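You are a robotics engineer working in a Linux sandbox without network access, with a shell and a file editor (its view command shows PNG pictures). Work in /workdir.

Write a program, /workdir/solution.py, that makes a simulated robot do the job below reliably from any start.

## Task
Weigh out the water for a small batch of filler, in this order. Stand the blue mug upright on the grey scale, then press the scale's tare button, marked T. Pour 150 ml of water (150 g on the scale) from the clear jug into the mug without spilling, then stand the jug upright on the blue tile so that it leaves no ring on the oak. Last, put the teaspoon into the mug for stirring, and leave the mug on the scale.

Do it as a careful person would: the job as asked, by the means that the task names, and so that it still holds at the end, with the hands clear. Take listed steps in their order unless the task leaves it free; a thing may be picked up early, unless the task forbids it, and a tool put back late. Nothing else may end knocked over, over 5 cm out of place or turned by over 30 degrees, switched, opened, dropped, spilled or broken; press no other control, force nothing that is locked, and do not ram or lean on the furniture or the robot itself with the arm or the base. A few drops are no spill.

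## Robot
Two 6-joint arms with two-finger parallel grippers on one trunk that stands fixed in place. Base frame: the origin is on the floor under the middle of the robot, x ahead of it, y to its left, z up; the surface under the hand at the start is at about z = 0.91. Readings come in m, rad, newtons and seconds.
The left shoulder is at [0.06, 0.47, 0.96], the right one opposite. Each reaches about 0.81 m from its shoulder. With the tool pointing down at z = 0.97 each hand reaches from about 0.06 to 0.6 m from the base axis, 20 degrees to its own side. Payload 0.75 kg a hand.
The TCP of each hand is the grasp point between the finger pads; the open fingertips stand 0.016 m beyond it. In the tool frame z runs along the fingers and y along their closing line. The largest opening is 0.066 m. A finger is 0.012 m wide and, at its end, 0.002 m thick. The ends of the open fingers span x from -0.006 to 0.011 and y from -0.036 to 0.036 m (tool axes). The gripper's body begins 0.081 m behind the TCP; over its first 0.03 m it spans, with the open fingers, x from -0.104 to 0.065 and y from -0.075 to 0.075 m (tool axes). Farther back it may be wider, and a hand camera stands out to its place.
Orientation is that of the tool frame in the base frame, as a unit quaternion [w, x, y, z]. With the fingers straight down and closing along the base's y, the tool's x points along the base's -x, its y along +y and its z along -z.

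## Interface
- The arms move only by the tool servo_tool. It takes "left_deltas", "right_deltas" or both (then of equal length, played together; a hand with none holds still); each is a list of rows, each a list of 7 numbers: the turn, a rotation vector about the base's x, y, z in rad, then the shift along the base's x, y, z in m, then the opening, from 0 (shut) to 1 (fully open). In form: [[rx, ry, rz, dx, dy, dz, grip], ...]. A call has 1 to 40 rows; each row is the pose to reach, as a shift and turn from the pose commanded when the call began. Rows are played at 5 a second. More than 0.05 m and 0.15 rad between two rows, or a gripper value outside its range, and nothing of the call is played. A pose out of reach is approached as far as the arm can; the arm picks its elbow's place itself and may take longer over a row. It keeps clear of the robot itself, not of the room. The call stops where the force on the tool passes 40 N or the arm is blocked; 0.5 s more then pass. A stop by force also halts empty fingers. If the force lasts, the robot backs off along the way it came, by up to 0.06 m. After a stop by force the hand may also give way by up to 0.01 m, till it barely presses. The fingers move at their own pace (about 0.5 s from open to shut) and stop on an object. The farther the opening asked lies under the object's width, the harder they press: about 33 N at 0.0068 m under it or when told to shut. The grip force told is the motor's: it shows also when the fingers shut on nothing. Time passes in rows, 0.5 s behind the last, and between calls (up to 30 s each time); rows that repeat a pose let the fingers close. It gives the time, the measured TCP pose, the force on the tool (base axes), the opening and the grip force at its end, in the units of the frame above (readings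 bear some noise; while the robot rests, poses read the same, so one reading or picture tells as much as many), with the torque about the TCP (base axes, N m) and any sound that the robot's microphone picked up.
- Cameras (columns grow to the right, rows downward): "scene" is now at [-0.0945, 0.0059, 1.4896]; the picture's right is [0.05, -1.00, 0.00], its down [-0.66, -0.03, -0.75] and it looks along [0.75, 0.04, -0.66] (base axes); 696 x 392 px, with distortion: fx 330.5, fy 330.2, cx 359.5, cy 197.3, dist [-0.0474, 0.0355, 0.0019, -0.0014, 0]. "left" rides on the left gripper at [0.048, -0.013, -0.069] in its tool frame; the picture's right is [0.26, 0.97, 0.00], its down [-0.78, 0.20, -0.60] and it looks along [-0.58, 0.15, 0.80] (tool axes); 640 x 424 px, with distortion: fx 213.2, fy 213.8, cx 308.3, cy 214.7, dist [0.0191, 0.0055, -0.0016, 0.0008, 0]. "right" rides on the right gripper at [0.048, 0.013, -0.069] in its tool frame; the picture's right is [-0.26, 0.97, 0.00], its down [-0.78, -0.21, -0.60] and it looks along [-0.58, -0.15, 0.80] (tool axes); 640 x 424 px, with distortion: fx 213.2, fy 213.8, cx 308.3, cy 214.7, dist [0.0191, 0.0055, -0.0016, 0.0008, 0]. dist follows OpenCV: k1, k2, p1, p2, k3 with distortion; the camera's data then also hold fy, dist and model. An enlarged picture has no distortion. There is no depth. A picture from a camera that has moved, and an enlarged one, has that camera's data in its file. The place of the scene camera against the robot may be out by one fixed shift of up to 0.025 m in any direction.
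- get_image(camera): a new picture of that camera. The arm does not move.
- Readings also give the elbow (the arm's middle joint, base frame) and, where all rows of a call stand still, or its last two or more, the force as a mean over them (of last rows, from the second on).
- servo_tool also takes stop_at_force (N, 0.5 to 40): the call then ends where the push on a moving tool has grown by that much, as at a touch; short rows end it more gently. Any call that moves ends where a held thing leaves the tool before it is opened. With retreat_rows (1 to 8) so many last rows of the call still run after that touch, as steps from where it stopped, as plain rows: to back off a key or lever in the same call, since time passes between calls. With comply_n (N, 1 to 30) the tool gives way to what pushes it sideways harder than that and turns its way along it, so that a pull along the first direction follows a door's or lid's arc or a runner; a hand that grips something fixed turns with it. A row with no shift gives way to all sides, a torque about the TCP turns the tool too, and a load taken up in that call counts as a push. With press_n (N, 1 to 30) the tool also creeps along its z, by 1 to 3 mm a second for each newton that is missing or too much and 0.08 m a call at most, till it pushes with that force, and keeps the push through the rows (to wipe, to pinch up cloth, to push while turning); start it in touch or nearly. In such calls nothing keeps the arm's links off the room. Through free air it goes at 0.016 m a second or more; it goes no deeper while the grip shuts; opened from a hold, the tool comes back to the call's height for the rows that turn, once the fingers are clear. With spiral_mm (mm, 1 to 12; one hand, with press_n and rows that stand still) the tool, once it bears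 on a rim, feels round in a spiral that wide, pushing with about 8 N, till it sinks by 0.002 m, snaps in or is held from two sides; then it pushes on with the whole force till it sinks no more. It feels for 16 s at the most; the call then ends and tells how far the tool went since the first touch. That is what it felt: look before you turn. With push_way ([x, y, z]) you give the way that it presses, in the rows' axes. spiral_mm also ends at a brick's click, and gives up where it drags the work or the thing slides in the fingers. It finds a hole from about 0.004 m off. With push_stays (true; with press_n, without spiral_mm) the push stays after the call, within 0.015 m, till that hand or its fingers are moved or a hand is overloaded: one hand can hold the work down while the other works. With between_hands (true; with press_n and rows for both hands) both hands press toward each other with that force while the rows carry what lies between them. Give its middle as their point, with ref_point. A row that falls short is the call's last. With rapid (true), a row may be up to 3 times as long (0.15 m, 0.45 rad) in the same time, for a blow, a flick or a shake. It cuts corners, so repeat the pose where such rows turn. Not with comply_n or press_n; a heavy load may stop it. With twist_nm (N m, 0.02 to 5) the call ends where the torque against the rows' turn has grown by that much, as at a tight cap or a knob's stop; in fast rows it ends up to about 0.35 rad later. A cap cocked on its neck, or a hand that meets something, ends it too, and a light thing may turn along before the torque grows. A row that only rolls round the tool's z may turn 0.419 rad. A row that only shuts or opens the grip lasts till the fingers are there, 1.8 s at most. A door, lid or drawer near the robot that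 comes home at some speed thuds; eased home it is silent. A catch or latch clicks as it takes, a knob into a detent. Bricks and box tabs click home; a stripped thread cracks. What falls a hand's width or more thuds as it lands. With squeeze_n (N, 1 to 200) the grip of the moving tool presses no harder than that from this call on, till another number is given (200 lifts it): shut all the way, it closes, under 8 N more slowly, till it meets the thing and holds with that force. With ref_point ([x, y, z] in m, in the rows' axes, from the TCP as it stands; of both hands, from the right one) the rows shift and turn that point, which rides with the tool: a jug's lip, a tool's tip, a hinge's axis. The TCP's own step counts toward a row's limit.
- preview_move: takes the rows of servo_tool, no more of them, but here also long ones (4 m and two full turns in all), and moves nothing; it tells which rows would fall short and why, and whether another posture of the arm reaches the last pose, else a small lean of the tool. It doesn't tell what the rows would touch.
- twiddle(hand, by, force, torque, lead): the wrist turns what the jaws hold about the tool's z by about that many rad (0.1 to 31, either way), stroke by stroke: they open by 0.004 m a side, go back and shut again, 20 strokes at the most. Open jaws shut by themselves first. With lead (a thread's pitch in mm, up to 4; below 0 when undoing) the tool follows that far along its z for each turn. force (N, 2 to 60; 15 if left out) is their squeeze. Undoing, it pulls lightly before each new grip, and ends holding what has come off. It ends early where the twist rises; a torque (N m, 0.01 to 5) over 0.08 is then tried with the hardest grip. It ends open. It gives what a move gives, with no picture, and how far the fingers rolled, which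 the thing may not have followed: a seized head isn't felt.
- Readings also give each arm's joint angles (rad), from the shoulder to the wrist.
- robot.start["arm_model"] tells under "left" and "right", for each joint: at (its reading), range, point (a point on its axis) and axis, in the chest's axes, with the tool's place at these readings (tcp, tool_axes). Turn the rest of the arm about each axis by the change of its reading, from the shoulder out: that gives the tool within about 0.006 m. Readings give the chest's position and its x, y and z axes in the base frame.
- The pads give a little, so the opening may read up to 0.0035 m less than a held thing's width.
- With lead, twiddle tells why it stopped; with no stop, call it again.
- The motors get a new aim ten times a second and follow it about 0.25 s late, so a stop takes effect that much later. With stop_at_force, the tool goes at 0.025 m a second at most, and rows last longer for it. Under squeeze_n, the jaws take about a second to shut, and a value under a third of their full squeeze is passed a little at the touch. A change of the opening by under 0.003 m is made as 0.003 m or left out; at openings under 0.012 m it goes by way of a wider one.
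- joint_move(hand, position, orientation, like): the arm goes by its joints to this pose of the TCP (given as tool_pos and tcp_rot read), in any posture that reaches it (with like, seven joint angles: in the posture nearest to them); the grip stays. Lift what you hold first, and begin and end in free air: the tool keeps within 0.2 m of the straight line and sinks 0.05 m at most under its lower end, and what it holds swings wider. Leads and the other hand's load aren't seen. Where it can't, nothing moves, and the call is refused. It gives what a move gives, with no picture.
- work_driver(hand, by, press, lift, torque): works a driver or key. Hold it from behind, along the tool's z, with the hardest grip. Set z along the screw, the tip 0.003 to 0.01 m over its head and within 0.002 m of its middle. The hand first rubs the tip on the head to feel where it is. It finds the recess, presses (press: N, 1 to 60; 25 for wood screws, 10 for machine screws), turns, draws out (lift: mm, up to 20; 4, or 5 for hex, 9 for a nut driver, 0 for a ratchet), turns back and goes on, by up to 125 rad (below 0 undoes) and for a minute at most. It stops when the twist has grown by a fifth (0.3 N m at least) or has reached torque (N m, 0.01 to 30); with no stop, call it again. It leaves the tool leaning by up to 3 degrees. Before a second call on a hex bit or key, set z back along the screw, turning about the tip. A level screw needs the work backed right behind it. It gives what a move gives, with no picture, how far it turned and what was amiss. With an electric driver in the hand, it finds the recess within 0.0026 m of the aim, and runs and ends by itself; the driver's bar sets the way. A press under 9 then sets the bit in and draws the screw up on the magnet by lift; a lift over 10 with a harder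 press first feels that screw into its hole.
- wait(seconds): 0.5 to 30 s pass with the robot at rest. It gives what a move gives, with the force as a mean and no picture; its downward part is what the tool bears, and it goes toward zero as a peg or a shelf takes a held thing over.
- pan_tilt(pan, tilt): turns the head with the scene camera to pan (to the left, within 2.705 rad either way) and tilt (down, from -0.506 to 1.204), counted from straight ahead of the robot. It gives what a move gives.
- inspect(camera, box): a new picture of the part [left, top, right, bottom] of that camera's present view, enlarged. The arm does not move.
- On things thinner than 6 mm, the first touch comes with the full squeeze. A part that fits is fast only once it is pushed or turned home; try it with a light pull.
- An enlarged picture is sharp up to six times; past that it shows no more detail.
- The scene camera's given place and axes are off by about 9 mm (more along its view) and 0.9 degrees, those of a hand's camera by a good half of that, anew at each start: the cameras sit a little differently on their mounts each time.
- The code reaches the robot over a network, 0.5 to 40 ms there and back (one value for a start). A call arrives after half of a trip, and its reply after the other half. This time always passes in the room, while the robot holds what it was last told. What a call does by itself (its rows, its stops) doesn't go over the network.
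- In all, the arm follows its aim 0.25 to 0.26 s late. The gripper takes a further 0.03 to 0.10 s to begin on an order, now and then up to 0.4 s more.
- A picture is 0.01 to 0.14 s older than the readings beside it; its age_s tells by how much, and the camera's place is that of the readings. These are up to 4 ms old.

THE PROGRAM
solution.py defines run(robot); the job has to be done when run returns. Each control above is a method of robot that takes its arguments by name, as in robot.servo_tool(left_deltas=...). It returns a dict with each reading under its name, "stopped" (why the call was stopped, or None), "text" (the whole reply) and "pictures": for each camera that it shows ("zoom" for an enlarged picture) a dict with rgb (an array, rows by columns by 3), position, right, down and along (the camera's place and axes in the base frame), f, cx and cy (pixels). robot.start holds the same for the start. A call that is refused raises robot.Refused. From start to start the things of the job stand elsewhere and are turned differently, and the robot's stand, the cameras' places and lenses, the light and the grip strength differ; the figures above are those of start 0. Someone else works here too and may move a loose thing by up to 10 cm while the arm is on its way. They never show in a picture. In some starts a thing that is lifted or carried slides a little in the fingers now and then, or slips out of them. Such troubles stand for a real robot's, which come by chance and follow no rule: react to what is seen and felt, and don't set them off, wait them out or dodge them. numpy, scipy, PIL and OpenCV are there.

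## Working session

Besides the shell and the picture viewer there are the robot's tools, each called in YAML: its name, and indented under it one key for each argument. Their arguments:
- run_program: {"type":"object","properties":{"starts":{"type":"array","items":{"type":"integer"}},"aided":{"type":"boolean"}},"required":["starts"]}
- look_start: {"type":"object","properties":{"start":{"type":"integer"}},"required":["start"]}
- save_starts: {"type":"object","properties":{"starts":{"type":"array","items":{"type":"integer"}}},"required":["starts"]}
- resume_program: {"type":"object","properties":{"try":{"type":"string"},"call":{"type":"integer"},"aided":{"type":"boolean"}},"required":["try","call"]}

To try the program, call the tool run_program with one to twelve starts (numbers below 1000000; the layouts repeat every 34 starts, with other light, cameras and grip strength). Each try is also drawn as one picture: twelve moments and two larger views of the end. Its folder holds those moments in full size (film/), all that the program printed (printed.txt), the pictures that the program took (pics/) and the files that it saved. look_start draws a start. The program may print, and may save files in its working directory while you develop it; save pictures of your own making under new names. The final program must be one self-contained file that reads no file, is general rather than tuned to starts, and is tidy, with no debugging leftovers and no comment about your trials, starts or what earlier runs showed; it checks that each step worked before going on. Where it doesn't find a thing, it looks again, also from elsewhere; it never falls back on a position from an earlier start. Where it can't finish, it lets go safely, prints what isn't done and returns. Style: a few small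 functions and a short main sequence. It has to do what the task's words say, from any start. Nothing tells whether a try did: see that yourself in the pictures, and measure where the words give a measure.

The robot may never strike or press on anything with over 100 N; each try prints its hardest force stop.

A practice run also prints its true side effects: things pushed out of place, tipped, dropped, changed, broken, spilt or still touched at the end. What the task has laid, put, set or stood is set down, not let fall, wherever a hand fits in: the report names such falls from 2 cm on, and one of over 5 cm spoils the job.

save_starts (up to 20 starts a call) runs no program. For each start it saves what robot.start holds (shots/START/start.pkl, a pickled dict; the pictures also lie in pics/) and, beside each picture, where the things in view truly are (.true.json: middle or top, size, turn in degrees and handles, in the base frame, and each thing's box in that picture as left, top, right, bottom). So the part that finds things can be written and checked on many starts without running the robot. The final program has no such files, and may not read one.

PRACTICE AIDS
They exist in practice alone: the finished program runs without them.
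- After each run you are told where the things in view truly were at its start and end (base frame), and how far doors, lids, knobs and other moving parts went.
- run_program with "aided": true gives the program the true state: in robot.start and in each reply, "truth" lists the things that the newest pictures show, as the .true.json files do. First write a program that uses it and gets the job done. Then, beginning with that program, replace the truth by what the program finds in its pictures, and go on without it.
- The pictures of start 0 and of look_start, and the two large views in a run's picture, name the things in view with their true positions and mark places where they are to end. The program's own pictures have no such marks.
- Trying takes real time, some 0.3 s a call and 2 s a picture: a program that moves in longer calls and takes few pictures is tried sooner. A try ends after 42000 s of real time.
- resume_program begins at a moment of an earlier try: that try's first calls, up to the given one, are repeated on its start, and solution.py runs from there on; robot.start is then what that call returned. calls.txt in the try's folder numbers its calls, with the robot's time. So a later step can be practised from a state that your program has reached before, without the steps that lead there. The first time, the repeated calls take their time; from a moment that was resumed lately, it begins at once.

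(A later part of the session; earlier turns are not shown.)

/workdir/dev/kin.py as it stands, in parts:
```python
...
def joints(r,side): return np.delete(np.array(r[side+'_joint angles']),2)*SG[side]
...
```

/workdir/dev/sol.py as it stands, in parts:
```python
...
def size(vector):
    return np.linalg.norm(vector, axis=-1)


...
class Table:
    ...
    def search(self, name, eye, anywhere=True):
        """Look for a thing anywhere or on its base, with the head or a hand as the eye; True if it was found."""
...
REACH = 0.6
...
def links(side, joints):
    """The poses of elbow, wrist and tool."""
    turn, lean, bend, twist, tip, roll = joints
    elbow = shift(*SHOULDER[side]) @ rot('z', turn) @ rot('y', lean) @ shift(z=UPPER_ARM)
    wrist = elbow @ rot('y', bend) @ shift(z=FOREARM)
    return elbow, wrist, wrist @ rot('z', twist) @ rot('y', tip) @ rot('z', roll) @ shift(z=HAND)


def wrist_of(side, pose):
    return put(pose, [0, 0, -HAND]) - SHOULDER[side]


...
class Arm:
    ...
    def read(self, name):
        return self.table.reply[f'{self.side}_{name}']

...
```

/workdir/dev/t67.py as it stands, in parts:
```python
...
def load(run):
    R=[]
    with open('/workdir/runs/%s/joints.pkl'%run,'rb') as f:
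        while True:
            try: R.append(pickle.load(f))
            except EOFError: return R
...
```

View /tmp/m.png

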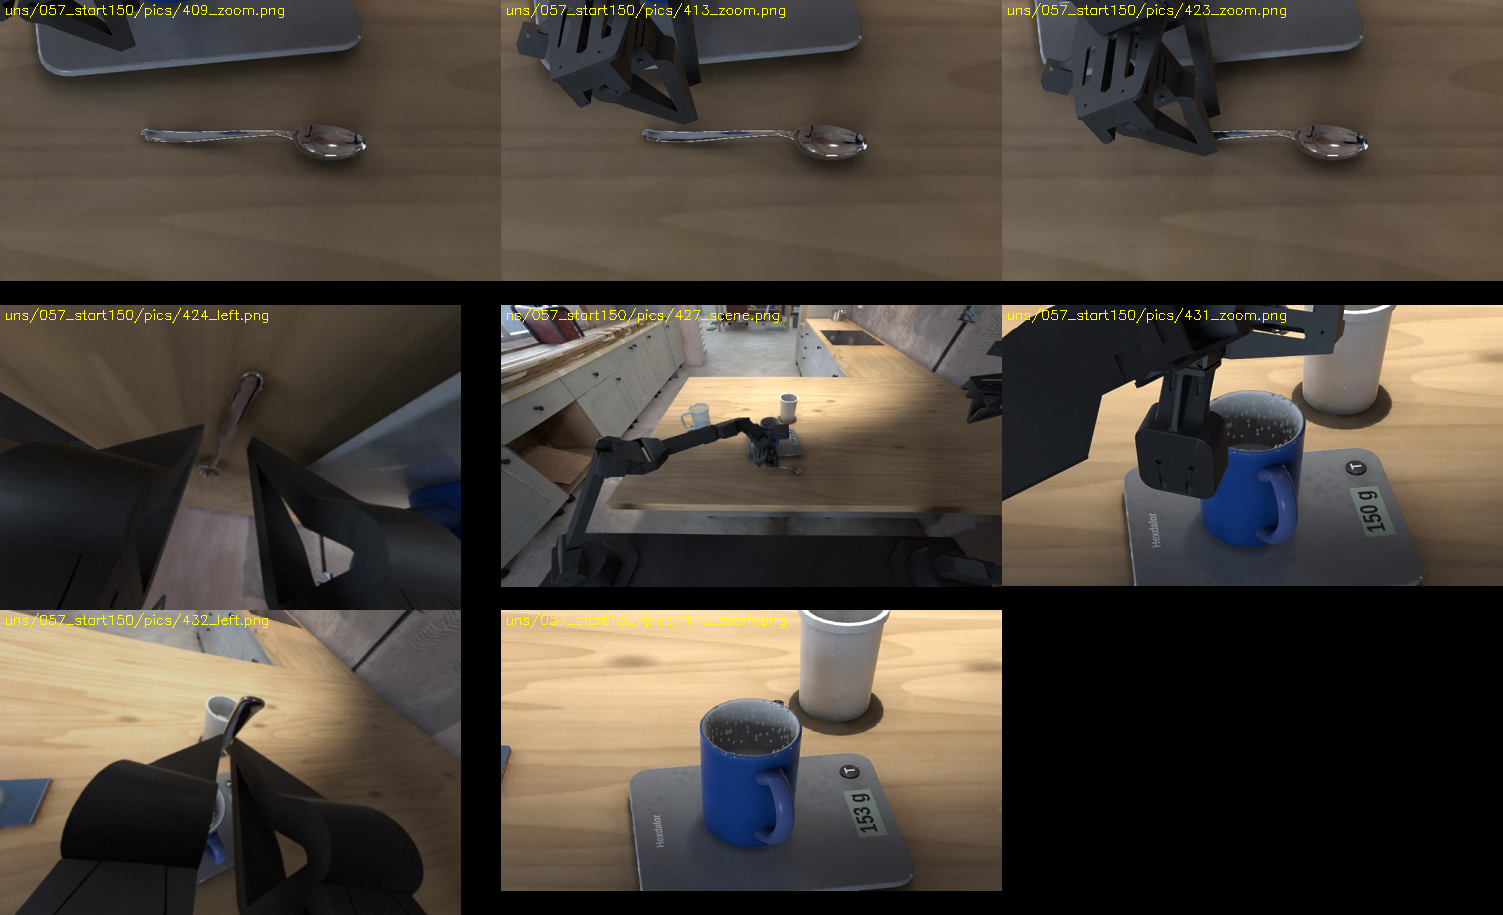

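```bash
cd /workdir; cat > dev/t90.py <<'EOF'
import re,glob,pickle,sys
sys.path.insert(0,'dev')
import numpy as np
from sol import *
rows=[]
for d in sorted(glob.glob('runs/0[3-9]*_start*')):
    try: L=open(d+'/log.txt').read().split('\n')
    except Exception: continue
    try:
        J={}
        with open(d+'/joints.pkl','rb') as f:
            while True:
                try: j=pickle.load(f); J[j['n']]=j
                except EOFError: break
    except Exception: J={}
    idx=[i for i,l in enumerate(L) if '>> take spoon' in l]
    for i in idx:
        seg=[]
        for l in L[i+1:]:
            if '>> re' in l or '>> take' in l: break
            seg.append(l)
        H=[(int(l.split()[0]),re.search(r'p\[(.*?)\].* w([\d.]+) H\[(.*?)\] t(\d+) f(\d+)',l)) for l in seg if ' H[' in l]
        if not H: continue
        def pitch(n):
            if n not in J: return np.nan
            P=links(J[n]['side'],J[n]['q'])[2]; return np.degrees(np.arctan2(-P[2,2],P[2,0]))
        n0,m0=H[0]
        hi=[(n,m) for n,m in H if float(m.group(1).split()[2])>1090]
        if not hi: print(d[5:],'pitch %.0f'%pitch(n0),'w',m0.group(2),'H',m0.group(3),'t',m0.group(4),'-- no dip',[ (m.group(4),m.group(2)) for n,m in H][-3:]); continue
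        n1,m1=hi[-1]
        exp=pitch(n0)-pitch(n1)
        print(d[5:],'pitch %.0f'%pitch(n0),'w',m0.group(2),'H',m0.group(3),'t',m0.group(4),'| dip w',m1.group(2),'t',m1.group(4),'exp %.0f'%abs(exp),'dev %.0f'%(int(m1.group(4))-abs(exp)))
EOF
python dev/t90.py 2>&1 | awk '{$1=$1};1' | tail -n 110
```

```text
031_start34 pitch nan w 7.3 H 38 1 4 t 1 -- no dip [('1', '7.3'), ('1', '7.3'), ('176', '0.0')]
031_start34 pitch nan w 6.2 H -21 -2 8 t 177 -- no dip [('177', '6.2'), ('177', '6.2'), ('177', '6.2')]
031_start34 pitch nan w 6.7 H -29 -3 9 t 17 | dip w 6.7 t 77 exp nan dev nan
033_start19 pitch nan w 6.8 H -29 1 16 t 2 | dip w 6.8 t 83 exp nan dev nan
034_start35 pitch nan w 7.0 H -31 0 8 t 0 | dip w 7.0 t 76 exp nan dev nan
034_start36 pitch nan w 6.6 H -18 3 18 t 1 | dip w 6.6 t 83 exp nan dev nan
034_start37 pitch nan w 6.5 H -19 4 21 t 18 | dip w 6.3 t 105 exp nan dev nan
034_start38 pitch nan w 6.7 H -23 2 9 t 2 | dip w 6.7 t 95 exp nan dev nan
034_start39 pitch nan w 6.6 H -27 4 12 t 1 | dip w 6.6 t 90 exp nan dev nan
034_start40 pitch nan w 6.8 H -27 2 15 t 1 | dip w 6.8 t 82 exp nan dev nan
034_start41 pitch nan w 7.0 H -21 -3 25 t 1 | dip w 6.6 t 91 exp nan dev nan
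034_start42 pitch nan w 6.3 H -21 2 28 t 18 | dip w 6.3 t 105 exp nan dev nan
036_start38 pitch nan w 6.7 H -22 1 10 t 1 | dip w 6.7 t 97 exp nan dev nan
036_start41 pitch nan w 6.6 H -20 -2 25 t 0 | dip w 6.6 t 90 exp nan dev nan
036_start45 pitch nan w 6.9 H -27 -1 25 t 1 | dip w 6.6 t 99 exp nan dev nan
036_start46 pitch nan w 6.8 H -26 -1 17 t 2 | dip w 6.8 t 94 exp nan dev nan
036_start47 pitch nan w 6.9 H -28 0 16 t 1 | dip w 6.9 t 84 exp nan dev nan
036_start51 pitch nan w 7.0 H -36 -4 18 t 0 | dip w 7.0 t 82 exp nan dev nan
036_start52 pitch nan w 7.0 H 30 1 7 t 1 -- no dip [('1', '7.0'), ('0', '7.0'), ('5', '0.0')]
036_start52 pitch nan w 6.7 H 26 1 7 t 6 | dip w 6.7 t 76 exp nan dev nan
036_start53 pitch nan w 6.8 H -24 1 15 t 1 | dip w 6.8 t 83 exp nan dev nan
036_start68 pitch nan w 6.8 H 32 1 5 t 1 | dip w 6.6 t 77 exp nan dev nan
036_start72 pitch nan w 7.0 H -23 2 10 t 1 | dip w 7.0 t 95 exp nan dev nan
039_start102 pitch nan w 6.9 H 34 0 4 t 1 | dip w 6.9 t 75 exp nan dev nan
039_start104 pitch nan w 6.7 H -21 3 18 t 1 | dip w 6.7 t 83 exp nan dev nan
039_start105 pitch nan w 6.6 H -21 3 9 t 0 | dip w 6.6 t 76 exp nan dev nan
039_start106 pitch nan w 6.7 H -24 2 10 t 19 | dip w 1.3 t 99 exp nan dev nan
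039_start107 pitch nan w 7.0 H -29 3 13 t 1 | dip w 7.0 t 85 exp nan dev nan
039_start82 pitch nan w 6.6 H -27 -2 29 t 0 | dip w 6.6 t 104 exp nan dev nan
039_start83 pitch nan w 6.7 H -24 -1 15 t 1 | dip w 6.4 t 84 exp nan dev nan
039_start84 pitch nan w 6.7 H -22 -2 19 t 0 | dip w 6.7 t 83 exp nan dev nan
039_start85 pitch nan w 7.0 H -33 -5 17 t 1 | dip w 7.0 t 84 exp nan dev nan
039_start86 pitch nan w 6.6 H 28 1 7 t 2 | dip w 6.6 t 77 exp nan dev nan
047_start10 pitch nan w 7.0 H 34 3 3 t 1 -- no dip [('1', '7.0'), ('0', '7.0'), ('0', '0.0')]
047_start10 pitch nan w 7.0 H 32 3 0 t 0 | dip w 7.0 t 76 exp nan dev nan
047_start10 pitch nan w 7.0 H 32 3 4 t 1 -- no dip [('1', '7.0'), ('15', '0.0')]
047_start14 pitch nan w 6.5 H -24 -1 28 t 1 | dip w 6.5 t 105 exp nan dev nan
048_start10 pitch 101 w 7.0 H 37 2 3 t 18 | dip w 1.4 t 101 exp 77 dev 24
048_start46 pitch 100 w 6.8 H -27 -1 16 t 1 -- no dip [('1', '6.8'), ('13', '0.0')]
048_start46 pitch 101 w 6.8 H -29 -1 18 t 13 | dip w 6.8 t 92 exp 90 dev 2
048_start87 pitch 99 w 6.7 H -24 1 15 t 1 -- no dip [('1', '6.7'), ('13', '0.0')]
048_start87 pitch 99 w 6.5 H -27 0 16 t 13 | dip w 6.5 t 84 exp 83 dev 1
053_start10 pitch 90 w 7.7 H -29 -2 16 t 12 | dip w 7.0 t 96 exp 82 dev 14
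053_start103 pitch 89 w 6.8 H -32 0 9 t 0 | dip w 6.8 t 76 exp 75 dev 1
053_start106 pitch 96 w 7.0 H -24 1 10 t 1 | dip w 7.0 t 96 exp 90 dev 6
053_start13 pitch 100 w 6.7 H -26 -1 16 t 0 | dip w 6.7 t 83 exp 83 dev 0
053_start17 pitch 102 w 6.9 H -32 -4 16 t 2 | dip w 6.9 t 83 exp 84 dev -1
053_start19 pitch 99 w 6.8 H -24 1 14 t 1 | dip w 6.8 t 83 exp 83 dev 0
053_start34 pitch 90 w 7.3 H -32 1 10 t 4 | dip w 7.3 t 75 exp 75 dev -0
053_start37 pitch 98 w 6.7 H -23 4 14 t 0 | dip w 6.7 t 90 exp 86 dev 4
053_start43 pitch 92 w 6.9 H -28 2 9 t 0 | dip w 6.9 t 76 exp 77 dev -1
053_start52 pitch 89 w 7.0 H 32 0 11 t 1 | dip w 7.0 t 83 exp 85 dev -2
053_start69 pitch 88 w 7.2 H -31 0 8 t 2 | dip w 7.2 t 75 exp 74 dev 1
053_start71 pitch 97 w 6.5 H -21 4 13 t 0 | dip w 6.5 t 83 exp 79 dev 4
054_start108 pitch 89 w 7.1 H 35 -3 10 t 1 | dip w 7.1 t 83 exp 84 dev -1
054_start109 pitch 113 w 6.9 H -20 -3 25 t 1 | dip w 6.9 t 89 exp 91 dev -2
054_start110 pitch 88 w 6.6 H 31 2 12 t 1 | dip w 6.0 t 94 exp 91 dev 3
054_start111 pitch 89 w 7.1 H 37 -1 9 t 2 | dip w 7.1 t 83 exp 84 dev -1
054_start112 pitch 92 w 6.8 H 35 2 6 t 1 | dip w 6.8 t 83 exp 81 dev 2
054_start113 pitch 100 w 6.7 H -27 -2 18 t 1 | dip w 6.7 t 89 exp 90 dev -1
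054_start114 pitch 100 w 6.5 H -27 -1 16 t 13 | dip w 6.5 t 91 exp 90 dev 1
054_start115 pitch 100 w 6.8 H -27 0 16 t 1 | dip w 6.8 t 83 exp 83 dev 0
054_start116 pitch 123 w 6.8 H -27 -2 30 t 0 | dip w 6.8 t 98 exp 96 dev 2
054_start117 pitch 100 w 6.6 H -25 0 15 t 1 | dip w 6.6 t 93 exp 89 dev 4
054_start17 pitch 101 w 6.9 H -32 -5 16 t 3 | dip w 6.9 t 84 exp 83 dev 1
054_start19 pitch 99 w 6.8 H -25 1 16 t 1 | dip w 6.8 t 89 exp 89 dev 0
055_start118 pitch 103 w 6.8 H -21 -3 19 t 0 | dip w 6.8 t 83 exp 84 dev -1
055_start119 pitch 102 w 6.9 H -33 -4 18 t 3 | dip w 6.9 t 90 exp 90 dev 0
055_start120 pitch 92 w 6.5 H -17 0 11 t 0 | dip w 6.5 t 83 exp 86 dev -3
055_start121 pitch 100 w 6.7 H -24 1 15 t 1 | dip w 6.7 t 91 exp 90 dev 1
055_start136 pitch 91 w 6.6 H -26 -1 9 t 0 | dip w 6.6 t 76 exp 77 dev -1
055_start138 pitch 103 w 6.6 H -19 4 19 t 1 | dip w 6.6 t 84 exp 86 dev -2
055_start139 pitch 99 w 6.8 H -21 4 14 t 1 | dip w 6.8 t 91 exp 87 dev 4
055_start140 pitch 81 w 6.3 H 22 -2 9 t 2 | dip w 6.3 t 105 exp 256 dev -151
055_start141 pitch 98 w 7.2 H -33 4 14 t 0 | dip w 7.2 t 89 exp 86 dev 3
055_start142 pitch 100 w 6.7 H -26 2 15 t 0 | dip w 6.7 t 81 exp 83 dev -2
055_start143 pitch 114 w 6.7 H -18 -2 25 t 0 | dip w 6.7 t 89 exp 93 dev -4
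055_start144 pitch 101 w 6.8 H -26 -2 20 t 1 -- no dip [('0', '6.8'), ('0', '6.8'), ('1', '6.8')]
055_start144 pitch 100 w 6.8 H -26 -1 19 t 1 | dip w 6.8 t 98 exp 99 dev -1
056_start145 pitch 99 w 7.0 H 36 -2 4 t 3 -- no dip [('3', '7.0'), ('13', '0.0')]
056_start145 pitch 100 w 6.6 H -28 -2 17 t 13 | dip w 6.6 t 96 exp 96 dev -0
056_start146 pitch 91 w 7.0 H 36 2 7 t 1 | dip w 7.0 t 83 exp 81 dev 2
056_start147 pitch 112 w 7.0 H -28 0 25 t 1 | dip w 7.0 t 103 exp 104 dev -1
056_start148 pitch 100 w 7.0 H -26 0 17 t 1 | dip w 7.0 t 91 exp 91 dev 0
056_start149 pitch 100 w 6.9 H -29 0 17 t 1 | dip w 6.9 t 89 exp 90 dev -1
056_start151 pitch 101 w 6.7 H -25 0 16 t 0 | dip w 6.5 t 90 exp 89 dev 1
056_start152 pitch 103 w 6.6 H -20 -2 19 t 1 | dip w 6.6 t 84 exp 85 dev -1
056_start153 pitch 101 w 6.8 H -33 -4 16 t 0 | dip w 6.8 t 89 exp 93 dev -4
056_start154 pitch 109 w 6.8 H 30 2 1 t 1 -- no dip [('1', '6.8'), ('1', '6.8'), ('1', '6.8')]
056_start154 pitch 98 w 6.7 H -28 -5 16 t 17 | dip w 6.7 t 87 exp 85 dev 2
056_start155 pitch 99 w 7.0 H -28 1 16 t 1 | dip w 7.0 t 83 exp 82 dev 1
057_start149 pitch 100 w 6.7 H -28 0 15 t 1 | dip w 6.7 t 90 exp 90 dev 0
057_start150 pitch 123 w 6.5 H -17 -1 34 t 10 | dip w 6.5 t 121 exp 102 dev 19
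057_start154 pitch 88 w 6.7 H 27 0 11 t 0 | dip w 6.7 t 83 exp 85 dev -2
057_start170 pitch 92 w 6.8 H -25 0 9 t 4 -- no dip [('4', '6.8'), ('0', '0.0')]
057_start170 pitch 101 w 6.9 H -27 1 15 t 2 | dip w 6.5 t 88 exp 84 dev 4
057_start171 pitch 99 w 6.8 H -30 0 15 t 0 | dip w 6.8 t 90 exp 88 dev 2
057_start172 pitch 100 w 6.9 H -24 3 18 t 1 -- no dip [('1', '6.9'), ('18', '0.0')]
057_start172 pitch 101 w 6.4 H -22 4 18 t 19 | dip w 6.4 t 84 exp 84 dev -0
057_start173 pitch 98 w 6.7 H -20 4 14 t 0 | dip w 6.5 t 93 exp 87 dev 6
057_start174 pitch 96 w 6.7 H -22 0 9 t 13 | dip w 6.7 t 91 exp 84 dev 7
057_start175 pitch 110 w 6.8 H -26 3 20 t 0 | dip w 6.8 t 104 exp 101 dev 3
057_start176 pitch 100 w 6.9 H -26 2 15 t 1 | dip w 6.9 t 80 exp 82 dev -2
057_start177 pitch 101 w 6.8 H -22 -4 17 t 2 | dip w 6.8 t 92 exp 91 dev 1
057_start178 pitch 102 w 6.7 H -23 0 21 t 1 | dip w 6.7 t 97 exp 98 dev -1
```

```bash
cd /workdir; L=runs/057_start171/log.txt; a=$(grep -n "STEP pour" $L | cut -d: -f1); b=$(grep -n "STEP stand the jug" $L | cut -d: -f1); sed -n ${a},${b}p $L | grep -v "inspect\|get_image\|-- match\|-- locate\|-- update\|-- register" | sed 's/stopped in row \([0-9]\) (left hand): the force on the tool passed its limit at 40 N.*/F40 row \1/' | cut -c1-130 | awk '{$1=$1};1' | sed -n '30,215p'
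```

```text
>> take jug
184 servo_tool t238.6 l n34 p[ 372.9 161.3 1030.9] F[ 0.4 -1.1 4.2] w34.4
-- spin jug (499 147 910 y116 t0) (499 147 910 y116 t0)
187 servo_tool t241.3 l n7 p[ 425.1 176.5 1002.3] F[-7.3 10.9 1.1] w34.4
188 servo_tool t242.1 l n1 p[ 430.2 175.7 1001.4] F[-7. 11.7 1.3] w34.4
189 servo_tool t242.9 l n1 p[429.9 176.6 999.9] F[-6.2 11.7 0.3] w34.4
192 servo_tool t245.0 l n4 p[460.5 185.1 989.1] F[-8.3 11.8 1.9] w34.4
193 servo_tool t245.7 l n1 p[460.9 185.2 988.7] F[ 1.1 -2.1 6.2] w34.4
194 servo_tool t246.5 l n1 p[460.1 186.8 985.9] F[ 7.1 -14.1 -3.3] w34.4
195 servo_tool t247.2 l n1 p[459.9 186. 987.2] F[ 1.1 0.8 -8.5] w34.4
198 servo_tool t248.8 l n1 p[458.9 184. 989.3] F[ 1.5 -1.1 -1. ] w9.2
199 servo_tool t249.9 l n3 p[ 460.1 185.9 1008.3] F[ 0.2 -0.3 -13.3] w9.0 H[ 17 -51 18] t5 f920
-- track 7 (493 152 926 y118 t5) ERR [-1.8 0.7 0.4] yaw 115 tilt 5
>> watch
204 servo_tool t258.1 r n25 p[ 458. -191.4 1065.5] F[-4.6 -4.2 1.4] w65.6
-- read_display 0.95 0
207 servo_tool t260.3 l n3 p[ 502.9 180.1 1017. ] F[-10.7 11.3 -2.7] w9.0 H[ 18 -50 18] t4 f930
208 servo_tool t261.4 l n3 p[ 545.4 174.4 1016.5] F[-12.8 10.8 -1.5] w9.0 H[ 18 -50 18] t4 f930
209 servo_tool t262.6 l n3 p[ 589.3 169. 1016.6] F[-14.1 9.8 -0.9] w9.0 H[ 19 -50 18] t3 f931
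210 servo_tool t263.7 l n3 p[ 621.9 139.6 1017.5] F[-15.9 10.7 -0.7] w8.8 H[ 24 -49 16] t17 f918
211 servo_tool t264.9 l n3 p[ 655.5 109.3 1022.5] F[-16.3 10.2 -0.7] w8.8 H[ 25 -48 16] t17 f923
212 servo_tool t266.0 l n3 p[ 689.5 80.9 1052.8] F[-17.9 16.4 -1.6] w8.8 H[ 26 -48 16] t16 f952
213 servo_tool t267.0 l n1 p[ 689.8 81.4 1042.4] F[0.2 0.6 1.8] w8.8 H[ 27 -49 15] t17 f942
-- track 32 (665 50 956 y86 t17) ERR [1. 2.2 2.3] yaw 80 tilt 17
>> recover
>> put_back
-- track 2 (666 51 955 y86 t18) ERR [1.1 2.3 2.5] yaw 80 tilt 18
>> set_down
222 servo_tool t271.8 l n3 p[ 678.6 93.5 1000.6] F[-15.4 11.4 2. ] w8.6 H[ 24 -49 13] t11 f909 STOP F40 row 3
223 servo_tool t273.2 l n3 p[ 677.1 92.5 1005.7] F[-13.5 10.9 0.7] w8.6 H[ 24 -48 14] t9 f917 STOP F40 row 3
224 servo_tool t274.4 l n3 p[ 672.7 97.3 1043.8] F[ 19.7 -14. -9.9] w8.6 H[ 24 -48 14] t6 f959
225 servo_tool t275.7 l n3 p[ 635.1 124.1 1039.7] F[ 20.7 -14. -7.7] w8.6 H[ 22 -50 13] t3 f958
226 servo_tool t277.1 l n3 p[ 599.5 149.9 1035.8] F[ 17.7 -13.3 -7.4] w8.6 H[ 21 -50 13] t0 f956
227 servo_tool t278.2 l n3 p[ 564.9 176. 1032.6] F[ 15.2 -13.6 -7.5] w8.6 H[ 21 -51 14] t3 f951
228 servo_tool t279.4 l n3 p[ 530. 203.9 1028.3] F[ 14.2 -11.5 -9.4] w8.4 H[ 22 -50 12] t2 f948
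229 servo_tool t280.5 l n3 p[ 495.9 215.2 1020.3] F[ 3.7 -2.3 -1. ] w8.4 H[ 22 -51 11] t4 f939
230 servo_tool t281.7 l n3 p[ 464.9 196.5 1022.8] F[-5.3 10.7 0.7] w8.4 H[ 22 -50 12] t6 f940
231 servo_tool t282.4 l n1 p[ 463.5 190.9 1011.8] F[ 1.1 -1. 2.5] w8.4 H[ 22 -51 12] t5 f930
232 servo_tool t283.2 l n1 p[ 462.7 187.9 1007.2] F[ 1.4 -1.1 3.4] w8.4 H[ 22 -51 12] t5 f925
-- track 25 (490 141 933 y105 t4) ERR [-1.6 1.8 2.7] yaw 105 tilt 5
236 servo_tool t286.2 l n3 p[ 463.2 185.2 1010.5] F[-5.4 13. -0.5] w8.4 H[ 22 -51 12] t3 f929
237 servo_tool t287.1 l n1 p[ 463. 184.1 1009.2] F[-7. 14.2 -0.8] w8.4 H[ 22 -51 11] t2 f926
238 servo_tool t288.0 l n2 p[ 462.6 184.8 1003.2] F[ 2.6 -1.2 3.1] w8.4 H[ 22 -51 12] t3 f919
239 servo_tool t288.8 l n1 p[ 462.4 186.5 1001.3] F[ 0.4 -1.5 -7.9] w8.4 H[ 22 -51 12] t2 f918
240 servo_tool t289.5 l n1 p[ 463.3 185.7 1000.6] F[ 2.6 -7.9 -8. ] w8.4 H[ 22 -51 12] t2 f918
241 servo_tool t290.3 l n1 p[ 463.4 185.7 1000.8] F[ 2.1 -4.8 -9.6] w8.4 H[ 21 -51 12] t2 f918
242 servo_tool t291.0 l n1 p[ 463.4 185.8 1001. ] F[ 4.9 -11. -11.3] w8.4 H[ 21 -51 12] t2 f917
243 servo_tool t291.8 l n1 p[ 463.5 187. 1002.5] F[ 1.5 -0.8 -10.7] w8.4 H[ 22 -51 12] t3 f919
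244 servo_tool t292.5 l n1 p[ 463.3 187.3 1000.9] F[ 3. -2.1 2.6] w8.4 H[ 21 -51 12] t2 f919
245 servo_tool t293.3 l n1 p[463. 187.6 996.4] F[ 2.1 -2. 3.3] w8.4 H[ 22 -52 12] t2 f914
246 servo_tool t294.0 l n1 p[462.8 187.9 992.2] F[ 2.6 -1.2 3.3] w8.4 H[ 21 -51 12] t2 f910
247 servo_tool t294.8 l n1 p[462.7 188.5 990.5] F[ 1.9 -1.6 4.5] w8.4 H[ 22 -51 11] t2 f910
248 servo_tool t295.5 l n1 p[462.7 188.7 989.3] F[ 1.1 -1.4 5.2] w8.4 H[ 22 -51 11] t2 f909
249 servo_tool t296.3 l n1 p[463. 189.6 988.4] F[-0.2 1.5 7.9] w8.4 H[ 21 -52 11] t2 f909
-- descend [ 0.1 3.2 -0.4 -24. -28.1 9.1]
>> release
250 servo_tool t297.6 l n1 p[463. 189.6 988. ] F[ 2.8 -4.1 -4.9] w33.6
251 servo_tool t299.7 l n8 p[394.4 168.4 995.2] F[ 7.1 -12.7 -7.4] w33.6
252 servo_tool t307.9 l n38 p[ 308.7 487.3 1205. ] F[ 2.4 -1.3 -8.7] w33.6
>> release
253 servo_tool t308.7 r n1 p[ 457. -191.7 1063.1] F[ 0.1 -2.5 -7.8] w65.6
254 servo_tool t310.9 r n8 p[ 431.1 -208.7 1141.3] F[ 0.5 -0.2 -7.8] w65.6
255 servo_tool t316.0 r n22 p[ 285. -542.3 1196. ] F[ 4. 0.2 -6.1] w65.6
>> bring_round jug
>> take jug
264 servo_tool t326.6 l n34 p[ 381.5 163.4 1038. ] F[0.7 0.7 4.4] w33.6
265 servo_tool t327.3 l n1 p[ 380.7 163.5 1031.2] F[ 0.3 -4.9 4.1] w33.6
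-- spin jug (505 150 910 y116 t0) (505 150 910 y116 t0)
268 servo_tool t330.1 l n7 p[433.2 178.8 999.7] F[-9.2 11. 1.3] w33.6
269 servo_tool t330.8 l n1 p[ 434.8 178.6 1001.2] F[-4.3 6.2 2.3] w33.6
272 servo_tool t332.9 l n4 p[464.6 189.8 987.4] F[-9.4 10.7 1.9] w33.6
275 servo_tool t334.3 l n1 p[466. 188.5 989. ] F[-7.9 11.4 3.4] w9.4
276 servo_tool t335.5 l n3 p[ 467.1 187.8 1005.8] F[ 1.3 -0.1 -13.6] w9.2 H[ 18 -50 17] t5 f917
277 servo_tool t336.2 l n1 p[ 467. 188.3 1010.4] F[ 0.3 0. -13.5] w9.2 H[ 18 -50 17] t4 f923
-- track 5 (502 154 927 y116 t3) ERR [ 0.4 2.7 -0.3] yaw 114 tilt 4
>> watch
282 servo_tool t344.3 r n25 p[ 461.2 -190.8 1068.9] F[-9.3 -8. -4. ] w65.6
-- read_display 0.96 0
285 servo_tool t346.4 l n3 p[ 509.8 179.9 1020.4] F[-11.1 11.5 -2.3] w9.2 H[ 19 -50 17] t3 f935
286 servo_tool t347.5 l n3 p[ 551.2 174.2 1019.4] F[-13.2 10.9 -1.1] w9.2 H[ 18 -50 17] t2 f936
287 servo_tool t348.7 l n3 p[ 594.2 166.1 1019.7] F[-14.8 11. -2.2] w9.2 H[ 19 -49 17] t1 f938
288 servo_tool t349.8 l n3 p[ 628.5 136.6 1018.2] F[-15.9 11.1 -1.8] w9.2 H[ 19 -49 16] t1 f938
289 servo_tool t351.0 l n3 p[ 663.4 104.1 1039.6] F[-16.9 11.9 -1.4] w9.2 H[ 21 -49 18] t2 f958
290 servo_tool t352.1 l n3 p[ 697.7 75.3 1053.8] F[-21. 18.6 -3.3] w9.2 H[ 22 -49 16] t3 f970
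291 servo_tool t352.9 l n1 p[ 697. 78.2 1032.7] F[ 25.8 -22. -4.8] w9.2 H[ 22 -49 16] t2 f948
292 servo_tool t353.6 l n1 p[ 694.5 74.3 1030.9] F[ 19.5 -17.9 -12.3] w9.2 H[ 22 -49 17] t1 f947
293 servo_tool t354.7 l n1 p[ 694.7 75.2 1030.6] F[-14.2 13.7 -3. ] w9.2 H[ 22 -49 16] t2 f945 STOP F40 row 1
294 servo_tool t355.8 l n2 p[ 690.7 73.1 1015.7] F[-17.4 15.9 -3.2] w9.2 H[ 22 -49 16] t3 f928 STOP F40 row 2
295 servo_tool t356.9 l n3 p[ 694.7 72.7 1034.4] F[ 23.2 -19.6 -20.8] w9.2 H[ 22 -49 17] t2 f949
296 servo_tool t357.7 l n1 p[ 694.6 74.5 1032.2] F[-15.2 13.9 -3. ] w9.2 H[ 22 -50 16] t2 f946 STOP F40 row 1
297 servo_tool t358.8 l n2 p[ 694.2 76.4 1024.1] F[ 0.1 0.2 -1.2] w9.2 H[ 22 -50 16] t2 f938 STOP F40 row 2
298 servo_tool t360.0 l n3 p[ 693.7 76.4 1022.8] F[-5.5 6. 0.1] w9.2 H[ 22 -49 16] t3 f935 STOP F40 row 3
299 servo_tool t361.4 l n3 p[ 694.9 76.2 1029.6] F[-2.8 3.9 -1.3] w9.2 H[ 22 -50 16] t3 f942 STOP F40 row 3
>> recover
>> put_back
-- track 5 (687 39 945 y78 t3) ERR [2.9 2.9 0.9] yaw 76 tilt 3
>> set_down
303 servo_tool t364.4 l n3 p[ 688.7 80.8 1013.5] F[-18.1 16.2 -1. ] w9.0 H[ 21 -49 17] t2 f927 STOP F40 row 3
304 servo_tool t365.6 l n3 p[ 688.1 84.6 1010.8] F[-13.2 12.5 -1.6] w9.0 H[ 20 -49 16] t1 f927 STOP F40 row 3
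305 servo_tool t366.9 l n3 p[ 685.4 87.3 1011.2] F[-10.5 9.8 -2.2] w9.0 H[ 19 -49 17] t2 f927 STOP F40 row 3
306 servo_tool t368.1 l n3 p[ 684.7 86.3 1016. ] F[-8. 6.9 -2. ] w9.0 H[ 20 -50 17] t4 f927 STOP F40 row 3
>> recover
>> put_back
-- track 7 (683 50 930 y82 t5) ERR [ 2.8 2.2 -0.2] yaw 79 tilt 4
>> set_down
310 servo_tool t371.0 l n3 p[678.1 92.7 996.6] F[-18.1 14.4 0.5] w9.0 H[ 19 -49 18] t3 f910 STOP F40 row 3
311 servo_tool t372.2 l n3 p[673.9 98.4 997.3] F[-16.4 13.8 0.1] w9.0 H[ 19 -49 18] t3 f909 STOP F40 row 3
312 servo_tool t373.3 l n3 p[ 674.6 93.2 1013.7] F[ 23.5 -16.6 -23.7] w9.0 H[ 19 -48 18] t3 f925
313 servo_tool t374.1 l n3 p[ 672.9 93.8 1009. ] F[-13. 11.3 -2.2] w9.0 H[ 20 -49 18] t4 f919 STOP F40 row 2
314 servo_tool t375.4 l n3 p[ 673.5 95.3 1008. ] F[-14. 12.4 -2. ] w9.0 H[ 20 -49 18] t4 f918 STOP F40 row 3
>> recover
>> put_back
-- track 5 (674 61 922 y86 t6) ERR [ 2.2 2.7 -0.4] yaw 82 tilt 4
318 servo_tool t378.3 l n3 p[ 673.8 94. 1013.7] F[ 4.1 -3.9 2.1] w9.0 H[ 20 -49 18] t6 f921 STOP F40 row 3
319 servo_tool t379.4 l n3 p[ 670.4 95.2 1002.7] F[-0.9 1.6 -0.7] w9.0 H[ 19 -49 18] t6 f910 STOP F40 row 3
320 servo_tool t380.6 l n3 p[ 672.6 95.1 1017.2] F[ 23.2 -18.2 -22.6] w9.0 H[ 20 -49 18] t5 f926
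321 servo_tool t381.4 l n1 p[ 672.7 93.5 1022.3] F[ 22.4 -18.9 -21.9] w9.0 H[ 20 -49 19] t5 f931
-- track 1 (673 60 936 y85 t5) ERR [ 2.3 3.2 -1.3] yaw 81 tilt 5
>> set_down
325 servo_tool t383.9 l n3 p[ 671.1 94. 1017.1] F[-15. 11.7 -3.2] w9.0 H[ 20 -49 18] t6 f925 STOP F40 row 2
326 servo_tool t385.0 l n3 p[ 664.5 98.8 1003.3] F[-15.7 12.2 -3. ] w9.0 H[ 20 -49 18] t6 f911 STOP F40 row 3
327 servo_tool t386.1 l n3 p[661.3 102.4 998.3] F[-13.1 11.4 -1.2] w8.8 H[ 19 -49 18] t4 f909 STOP F40 row 3
328 servo_tool t387.3 l n3 p[ 657.1 100.9 1059.8] F[ 2.6 -0.1 -10.7] w9.0 H[ 19 -49 18] t6 f970
329 servo_tool t388.5 l n3 p[ 618.9 118.6 1051.9] F[ 19.2 -14.2 -5.1] w9.0 H[ 18 -49 18] t6 f964
330 servo_tool t389.6 l n3 p[ 580.3 136.3 1047.8] F[ 17.3 -14. -5.3] w9.0 H[ 18 -49 18] t5 f962
331 servo_tool t390.8 l n3 p[ 539.8 156. 1044.2] F[ 14.6 -13.6 -6.1] w9.0 H[ 17 -50 19] t5 f962
332 servo_tool t392.0 l n3 p[ 499.6 175.5 1038.9] F[ 11.7 -10.6 -7.4] w9.0 H[ 17 -50 18] t5 f957
333 servo_tool t393.2 l n3 p[ 462. 194.9 1034.4] F[ 11.9 -13.8 -5.9] w9.0 H[ 17 -50 19] t4 f953
334 servo_tool t393.9 l n1 p[ 465. 190.4 1015.4] F[-6.8 14.3 -4.3] w9.0 H[ 17 -50 18] t3 f935
335 servo_tool t394.7 l n1 p[ 465.2 187.5 1007.4] F[-8.8 12.3 -2.5] w9.0 H[ 17 -50 18] t3 f927
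-- track 14 (494 143 934 y115 t3) ERR [-4.9 1. 3.3] yaw 112 tilt 3
339 servo_tool t397.4 l n2 p[ 472.6 188.9 1005.5] F[-7.9 11.9 -2.2] w9.0 H[ 17 -50 18] t4 f924
340 servo_tool t398.4 l n2 p[472.4 190.6 998. ] F[ 0.6 -1.8 3. ] w9.0 H[ 16 -51 18] t5 f916
341 servo_tool t399.1 l n1 p[472.6 191.6 998. ] F[-8.3 12.8 -1.9] w9.0 H[ 16 -50 18] t5 f916
342 servo_tool t399.9 l n1 p[471.3 193. 990.5] F[ 0.8 -2.3 4. ] w9.0 H[ 16 -51 18] t4 f909
343 servo_tool t400.6 l n1 p[471.6 192.6 989.8] F[ 1.1 -1.5 5.8] w9.0 H[ 17 -51 18] t5 f908
344 servo_tool t401.4 l n1 p[472.4 192.2 987.7] F[ 1.3 -1.2 7. ] w8.8 H[ 17 -51 18] t3 f907
345 servo_tool t402.1 l n1 p[473. 192. 987.2] F[1.5 0.9 9.9] w8.8 H[ 16 -50 17] t3 f908
-- descend [ 0.2 0.6 2.1 -21.9 -22.9 2.3]
>> release
346 servo_tool t403.4 l n1 p[471.8 191.6 985. ] F[ 5.8 -7.7 -1.1] w33.8
347 servo_tool t405.5 l n8 p[ 401.7 178. 1004.4] F[ 7.9 -13.4 -5.3] w33.8
348 servo_tool t413.3 l n36 p[ 306.4 487.3 1194.3] F[10.6 -0.4 11.9] w33.8
>> release
349 servo_tool t414.1 r n1 p[ 461. -190.5 1072.8] F[11.9 8.8 2.9] w65.6
350 servo_tool t416.2 r n8 p[ 435.8 -210.9 1152.5] F[ 0.8 3. -8.9] w65.6
351 servo_tool t421.2 r n22 p[ 285.3 -544.2 1197.8] F[ 1.5 1. -7.3] w65.6
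>> bring_round jug
>> take jug
360 servo_tool t431.9 l n34 p[ 386.2 189.1 1032.6] F[ 0.7 -0.7 5.1] w33.8
-- spin jug (513 152 910 y114 t0) (513 152 910 y114 t0)
363 servo_tool t434.8 l n7 p[ 437.9 190.1 1001.1] F[-9.2 9.3 0.7] w33.8
364 servo_tool t435.5 l n1 p[ 441.1 187.9 1000.8] F[-6.5 11.2 0.7] w33.8
367 servo_tool t437.6 l n4 p[473.1 191.6 987.3] F[-9.6 9.5 1.7] w33.8
370 servo_tool t439.2 l n1 p[474.1 190.8 987. ] F[-6.6 6.5 2.3] w11.0
371 servo_tool t440.4 l n3 p[ 476.9 188.4 1005.7] F[ 0.4 -1.8 -12.7] w10.8 H[ 17 -46 28] t9 f910
372 servo_tool t441.3 l n1 p[ 473.7 191.5 1008.7] F[ 9.4 -15.1 -8.2] w10.8 H[ 17 -46 28] t9 f913
-- track 20 (499 159 922 y111 t9) ERR [-0.9 1.6 1.5] yaw 111 tilt 9
376 servo_tool t444.2 l n2 p[ 474.8 189.9 1026.2] F[ 0. -1.5 -12.9] w10.8 H[ 17 -46 28] t9 f931
-- track 7 (506 160 938 y111 t8) ERR [ 2.6 3.5 -1.3] yaw 111 tilt 9
>> watch
381 servo_tool t452.7 r n25 p[ 460. -191.6 1074.2] F[-4.9 -6.1 0.8] w65.6
-- read_display 0.91 0
384 servo_tool t454.7 l n3 p[ 510.5 168.5 1025.4] F[-10.7 9.5 -1.7] w10.8 H[ 17 -46 28] t7 f933
385 servo_tool t455.8 l n3 p[ 549.3 145. 1021.1] F[-13.3 11.4 -1.4] w10.8 H[ 18 -46 26] t6 f932
386 servo_tool t457.1 l n3 p[ 589.1 122.5 1017.2] F[-11.3 7.4 -0.5] w9.0 H[ 19 -48 22] t10 f928
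>> recover
>> put_back
-- track 18 (597 80 938 y100 t10) ERR [0.4 2.3 1.1] yaw 99 tilt 10
>> set_down
390 servo_tool t460.3 l n3 p[ 554.3 141.4 1012.4] F[ 15.1 -14.2 -7.9] w9.0 H[ 19 -47 23] t8 f926
391 servo_tool t461.4 l n3 p[ 520.8 165.9 1010.9] F[ 12.9 -13.2 -7.7] w9.0 H[ 19 -48 23] t5 f928
392 servo_tool t462.6 l n3 p[ 486.7 186. 1008. ] F[ 11.9 -11.8 -8.9] w9.0 H[ 18 -49 23] t2 f928
393 servo_tool t463.4 l n1 p[ 474.9 193.2 1004.2] F[ 11.3 -12.6 -10. ] w9.0 H[ 18 -49 23] t1 f925
-- track 4 (510 153 928 y113 t2) ERR [-0.4 1.3 0.8] yaw 113 tilt 1
397 servo_tool t466.0 l n2 p[ 475.4 192.3 1002.6] F[-6.2 11.6 1. ] w9.0 H[ 18 -49 23] t1 f923
398 servo_tool t466.7 l n1 p[ 475.5 191.6 1000.9] F[-6.4 13.4 -0.1] w9.0 H[ 19 -49 22] t2 f922
399 servo_tool t467.5 l n1 p[474.6 192.5 992.9] F[ 1.3 -1.6 3.1] w9.0 H[ 19 -49 22] t2 f913
400 servo_tool t468.2 l n1 p[473.8 192.5 989.3] F[ 2.4 -2.1 4. ] w9.0 H[ 18 -49 22] t2 f909
401 servo_tool t469.0 l n1 p[473.7 193.1 987.7] F[ 1.3 -1. 5. ] w9.0 H[ 18 -49 22] t1 f910
402 servo_tool t469.9 l n1 p[474.2 194. 986.1] F[-0.8 1.1 7.4] w9.0 H[ 18 -50 21] t1 f909
403 servo_tool t470.7 l n1 p[474.7 194.4 985.7] F[-3.3 5.5 9.4] w9.0 H[ 18 -49 21] t1 f909
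-- descend [ -0.7 3.1 -0.4 -12.5 -26.6 1.8]
>> release
404 servo_tool t471.9 l n1 p[474.7 194.6 985.1] F[ 5.8 -6.8 -1.5] w34.0
405 servo_tool t474.1 l n8 p[400.4 188.8 991.5] F[ 7.4 -11.3 -7.4] w34.0
```

View /workdir/runs/057_start171/film.png

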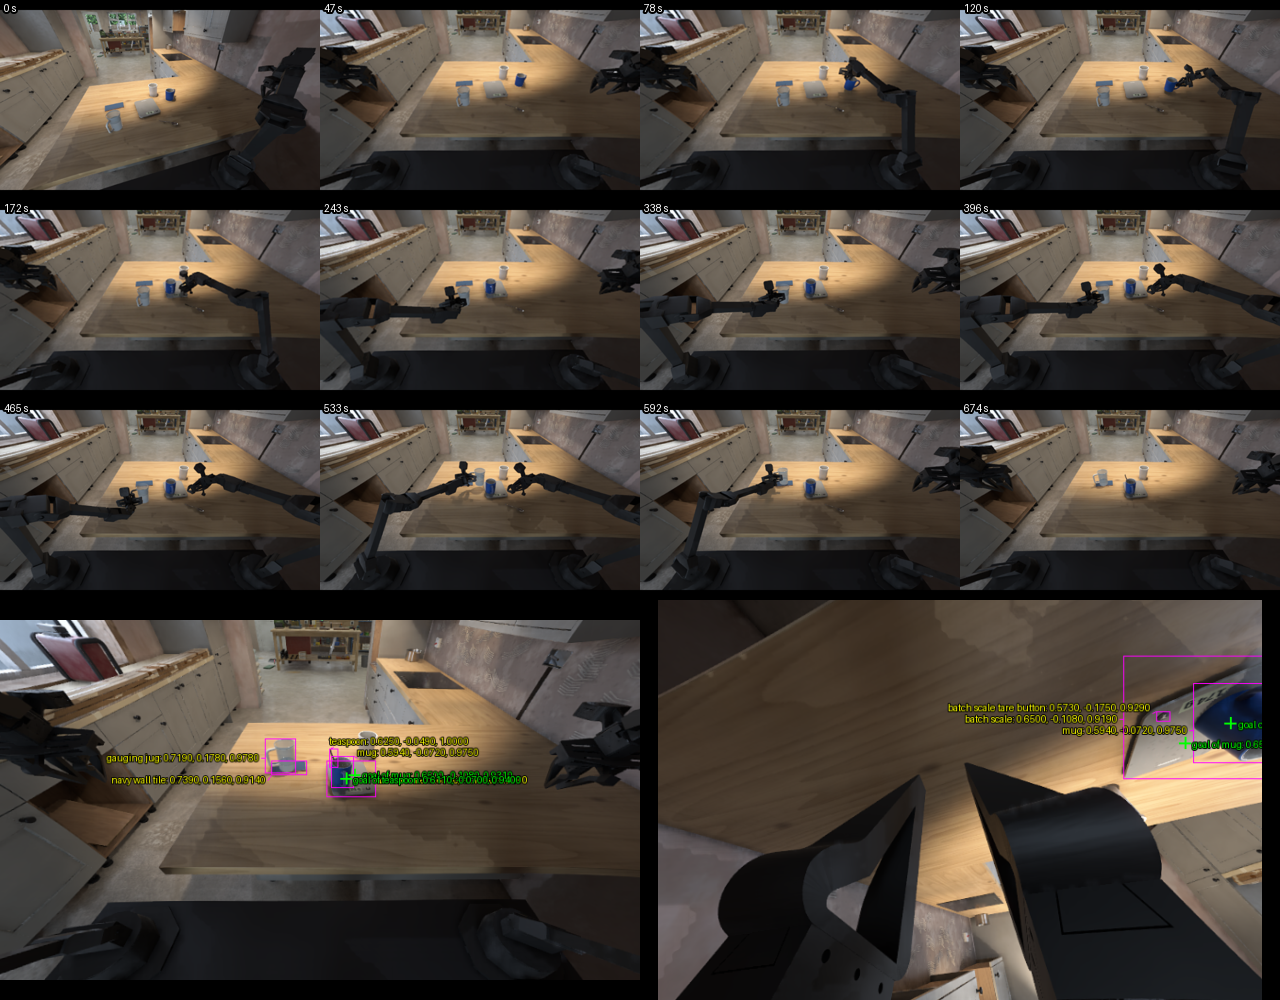

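```bash
cd /workdir; cat > dev/t91.py <<'EOF'
import re,glob,pickle,sys
sys.path.insert(0,'dev')
import numpy as np
from sol import *
np.set_printoptions(precision=0,suppress=True,linewidth=200)
for d in sorted(glob.glob('runs/05[3-9]_start*')):
    J=[]
    try:
        with open(d+'/joints.pkl','rb') as f:
            while True:
                try: J.append(pickle.load(f))
                except EOFError: break
    except Exception: continue
    def spare(j): return 1000*(REACH-size(wrist_of(j['side'],links(j['side'],j['q'])[2])))
    st=[j for j in J if j['stop'] and 'force' in j['stop']]
    jug=[j for j in J if j['load']=='jug']
    if not jug: continue
    m=min(jug,key=spare); f=max(jug,key=lambda j:size(np.array(j['F'])))
    print(d[5:],'jug min spare %.0f'%spare(m),'maxF %.0f at %.0f'%(size(np.array(f['F'])),spare(f)),'stops',[(j['n'],j['load'],round(spare(j))) for j in st][:8] if st else '')
EOF
python dev/t91.py | awk '{$1=$1};1'; grep -n "REACH\b" parts/p4.py | head -3; sed -n '/^def solve/,/^def /p' parts/p4.py
```

```text
053_start10 jug min spare 58 maxF 29 at 67 stops
053_start103 jug min spare 34 maxF 32 at 42 stops
053_start106 jug min spare 38 maxF 32 at 40 stops
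053_start13 jug min spare 41 maxF 28 at 43 stops
053_start17 jug min spare 37 maxF 30 at 41 stops
053_start19 jug min spare 17 maxF 36 at 19 stops [(145, 'jug', 33), (147, 'jug', 29), (148, 'jug', 31), (150, 'jug', 30), (151, 'jug', 31), (152, 'jug', 31), (161, 'jug', 54), (236, 'jug', 19)]
053_start34 jug min spare 50 maxF 30 at 50 stops
053_start37 jug min spare 55 maxF 28 at 56 stops
053_start43 jug min spare 44 maxF 29 at 52 stops
053_start52 jug min spare 30 maxF 34 at 36 stops
053_start69 jug min spare 21 maxF 35 at 29 stops
053_start71 jug min spare 47 maxF 28 at 56 stops
054_start108 jug min spare 116 maxF 20 at 128 stops
054_start109 jug min spare 51 maxF 27 at 54 stops
054_start110 jug min spare 48 maxF 27 at 53 stops
054_start111 jug min spare 43 maxF 29 at 45 stops [(62, 'mug', 3), (68, 'mug', 7)]
054_start112 jug min spare 70 maxF 29 at 81 stops
054_start113 jug min spare 45 maxF 31 at 60 stops
054_start114 jug min spare 41 maxF 29 at 48 stops
054_start115 jug min spare 40 maxF 30 at 54 stops
054_start116 jug min spare 41 maxF 28 at 50 stops
054_start117 jug min spare 31 maxF 32 at 46 stops
054_start17 jug min spare 14 maxF 33 at 23 stops
054_start19 jug min spare 19 maxF 34 at 21 stops
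055_start118 jug min spare 51 maxF 29 at 64 stops
055_start119 jug min spare 30 maxF 33 at 37 stops
055_start120 jug min spare 38 maxF 33 at 50 stops
055_start121 jug min spare 47 maxF 30 at 58 stops
055_start136 jug min spare 63 maxF 31 at 66 stops
055_start138 jug min spare 69 maxF 24 at 78 stops
055_start139 jug min spare 48 maxF 28 at 51 stops
055_start140 jug min spare 39 maxF 27 at 48 stops
055_start141 jug min spare 20 maxF 36 at 26 stops
055_start142 jug min spare 27 maxF 27 at 29 stops
055_start143 jug min spare 68 maxF 25 at 70 stops
055_start144 jug min spare 44 maxF 29 at 57 stops
056_start145 jug min spare 41 maxF 29 at 52 stops
056_start146 jug min spare 51 maxF 30 at 60 stops
056_start147 jug min spare 36 maxF 31 at 43 stops
056_start148 jug min spare 43 maxF 28 at 53 stops
056_start149 jug min spare 39 maxF 28 at 52 stops [(95, 'mug', 6), (97, 'mug', 8), (98, 'mug', 10), (113, 'mug', 1)]
056_start150 jug min spare 258 maxF 16 at 288 stops
056_start151 jug min spare 48 maxF 29 at 50 stops
056_start152 jug min spare 55 maxF 28 at 58 stops
056_start153 jug min spare 30 maxF 31 at 41 stops
056_start154 jug min spare 11 maxF 40 at 19 stops [(193, 'jug', 14), (194, 'jug', 15), (198, 'jug', 16)]
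056_start155 jug min spare 32 maxF 31 at 34 stops
056_start170 jug min spare 61 maxF 29 at 74 stops
057_start149 jug min spare 35 maxF 30 at 45 stops
057_start150 jug min spare 43 maxF 28 at 50 stops
057_start154 jug min spare 26 maxF 37 at 26 stops
057_start170 jug min spare 78 maxF 27 at 87 stops
057_start171 jug min spare 18 maxF 37 at 45 stops [(222, 'jug', 49), (223, 'jug', 50), (293, 'jug', 21), (294, 'jug', 25), (296, 'jug', 22), (297, 'jug', 24), (298, 'jug', 24), (299, 'jug', 23)]
057_start172 jug min spare 61 maxF 27 at 69 stops
057_start173 jug min spare 57 maxF 29 at 61 stops
057_start174 jug min spare 64 maxF 28 at 76 stops
057_start175 jug min spare 34 maxF 32 at 37 stops
057_start176 jug min spare 112 maxF 19 at 115 stops
057_start177 jug min spare 48 maxF 28 at 53 stops
057_start178 jug min spare 54 maxF 29 at 56 stops
9:REACH = 0.6
def solve(side, pose, reach=UPPER_ARM + FOREARM):
    """The joints for a pose of the tool, or for the nearest that keeps the wrist within reach."""
    wrist = wrist_of(side, pose)
    stretch = min(size(wrist), reach) ** 2 - UPPER_ARM ** 2 - FOREARM ** 2
    bend = np.arccos(np.clip(stretch / (2 * UPPER_ARM * FOREARM), -1, 1))
    lean = heading([wrist[2], size(wrist[:2])]) - heading([UPPER_ARM + FOREARM * np.cos(bend), FOREARM * np.sin(bend)])
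    rest = (rot('z', heading(wrist)) @ rot('y', lean + bend)).T @ pose
    return np.array([heading(wrist), lean, bend, heading(rest[:, 2]), np.arccos(np.clip(rest[2, 2], -1, 1)),
                     heading([-rest[2, 0], rest[2, 1]])])


def levers(side, joints):
```

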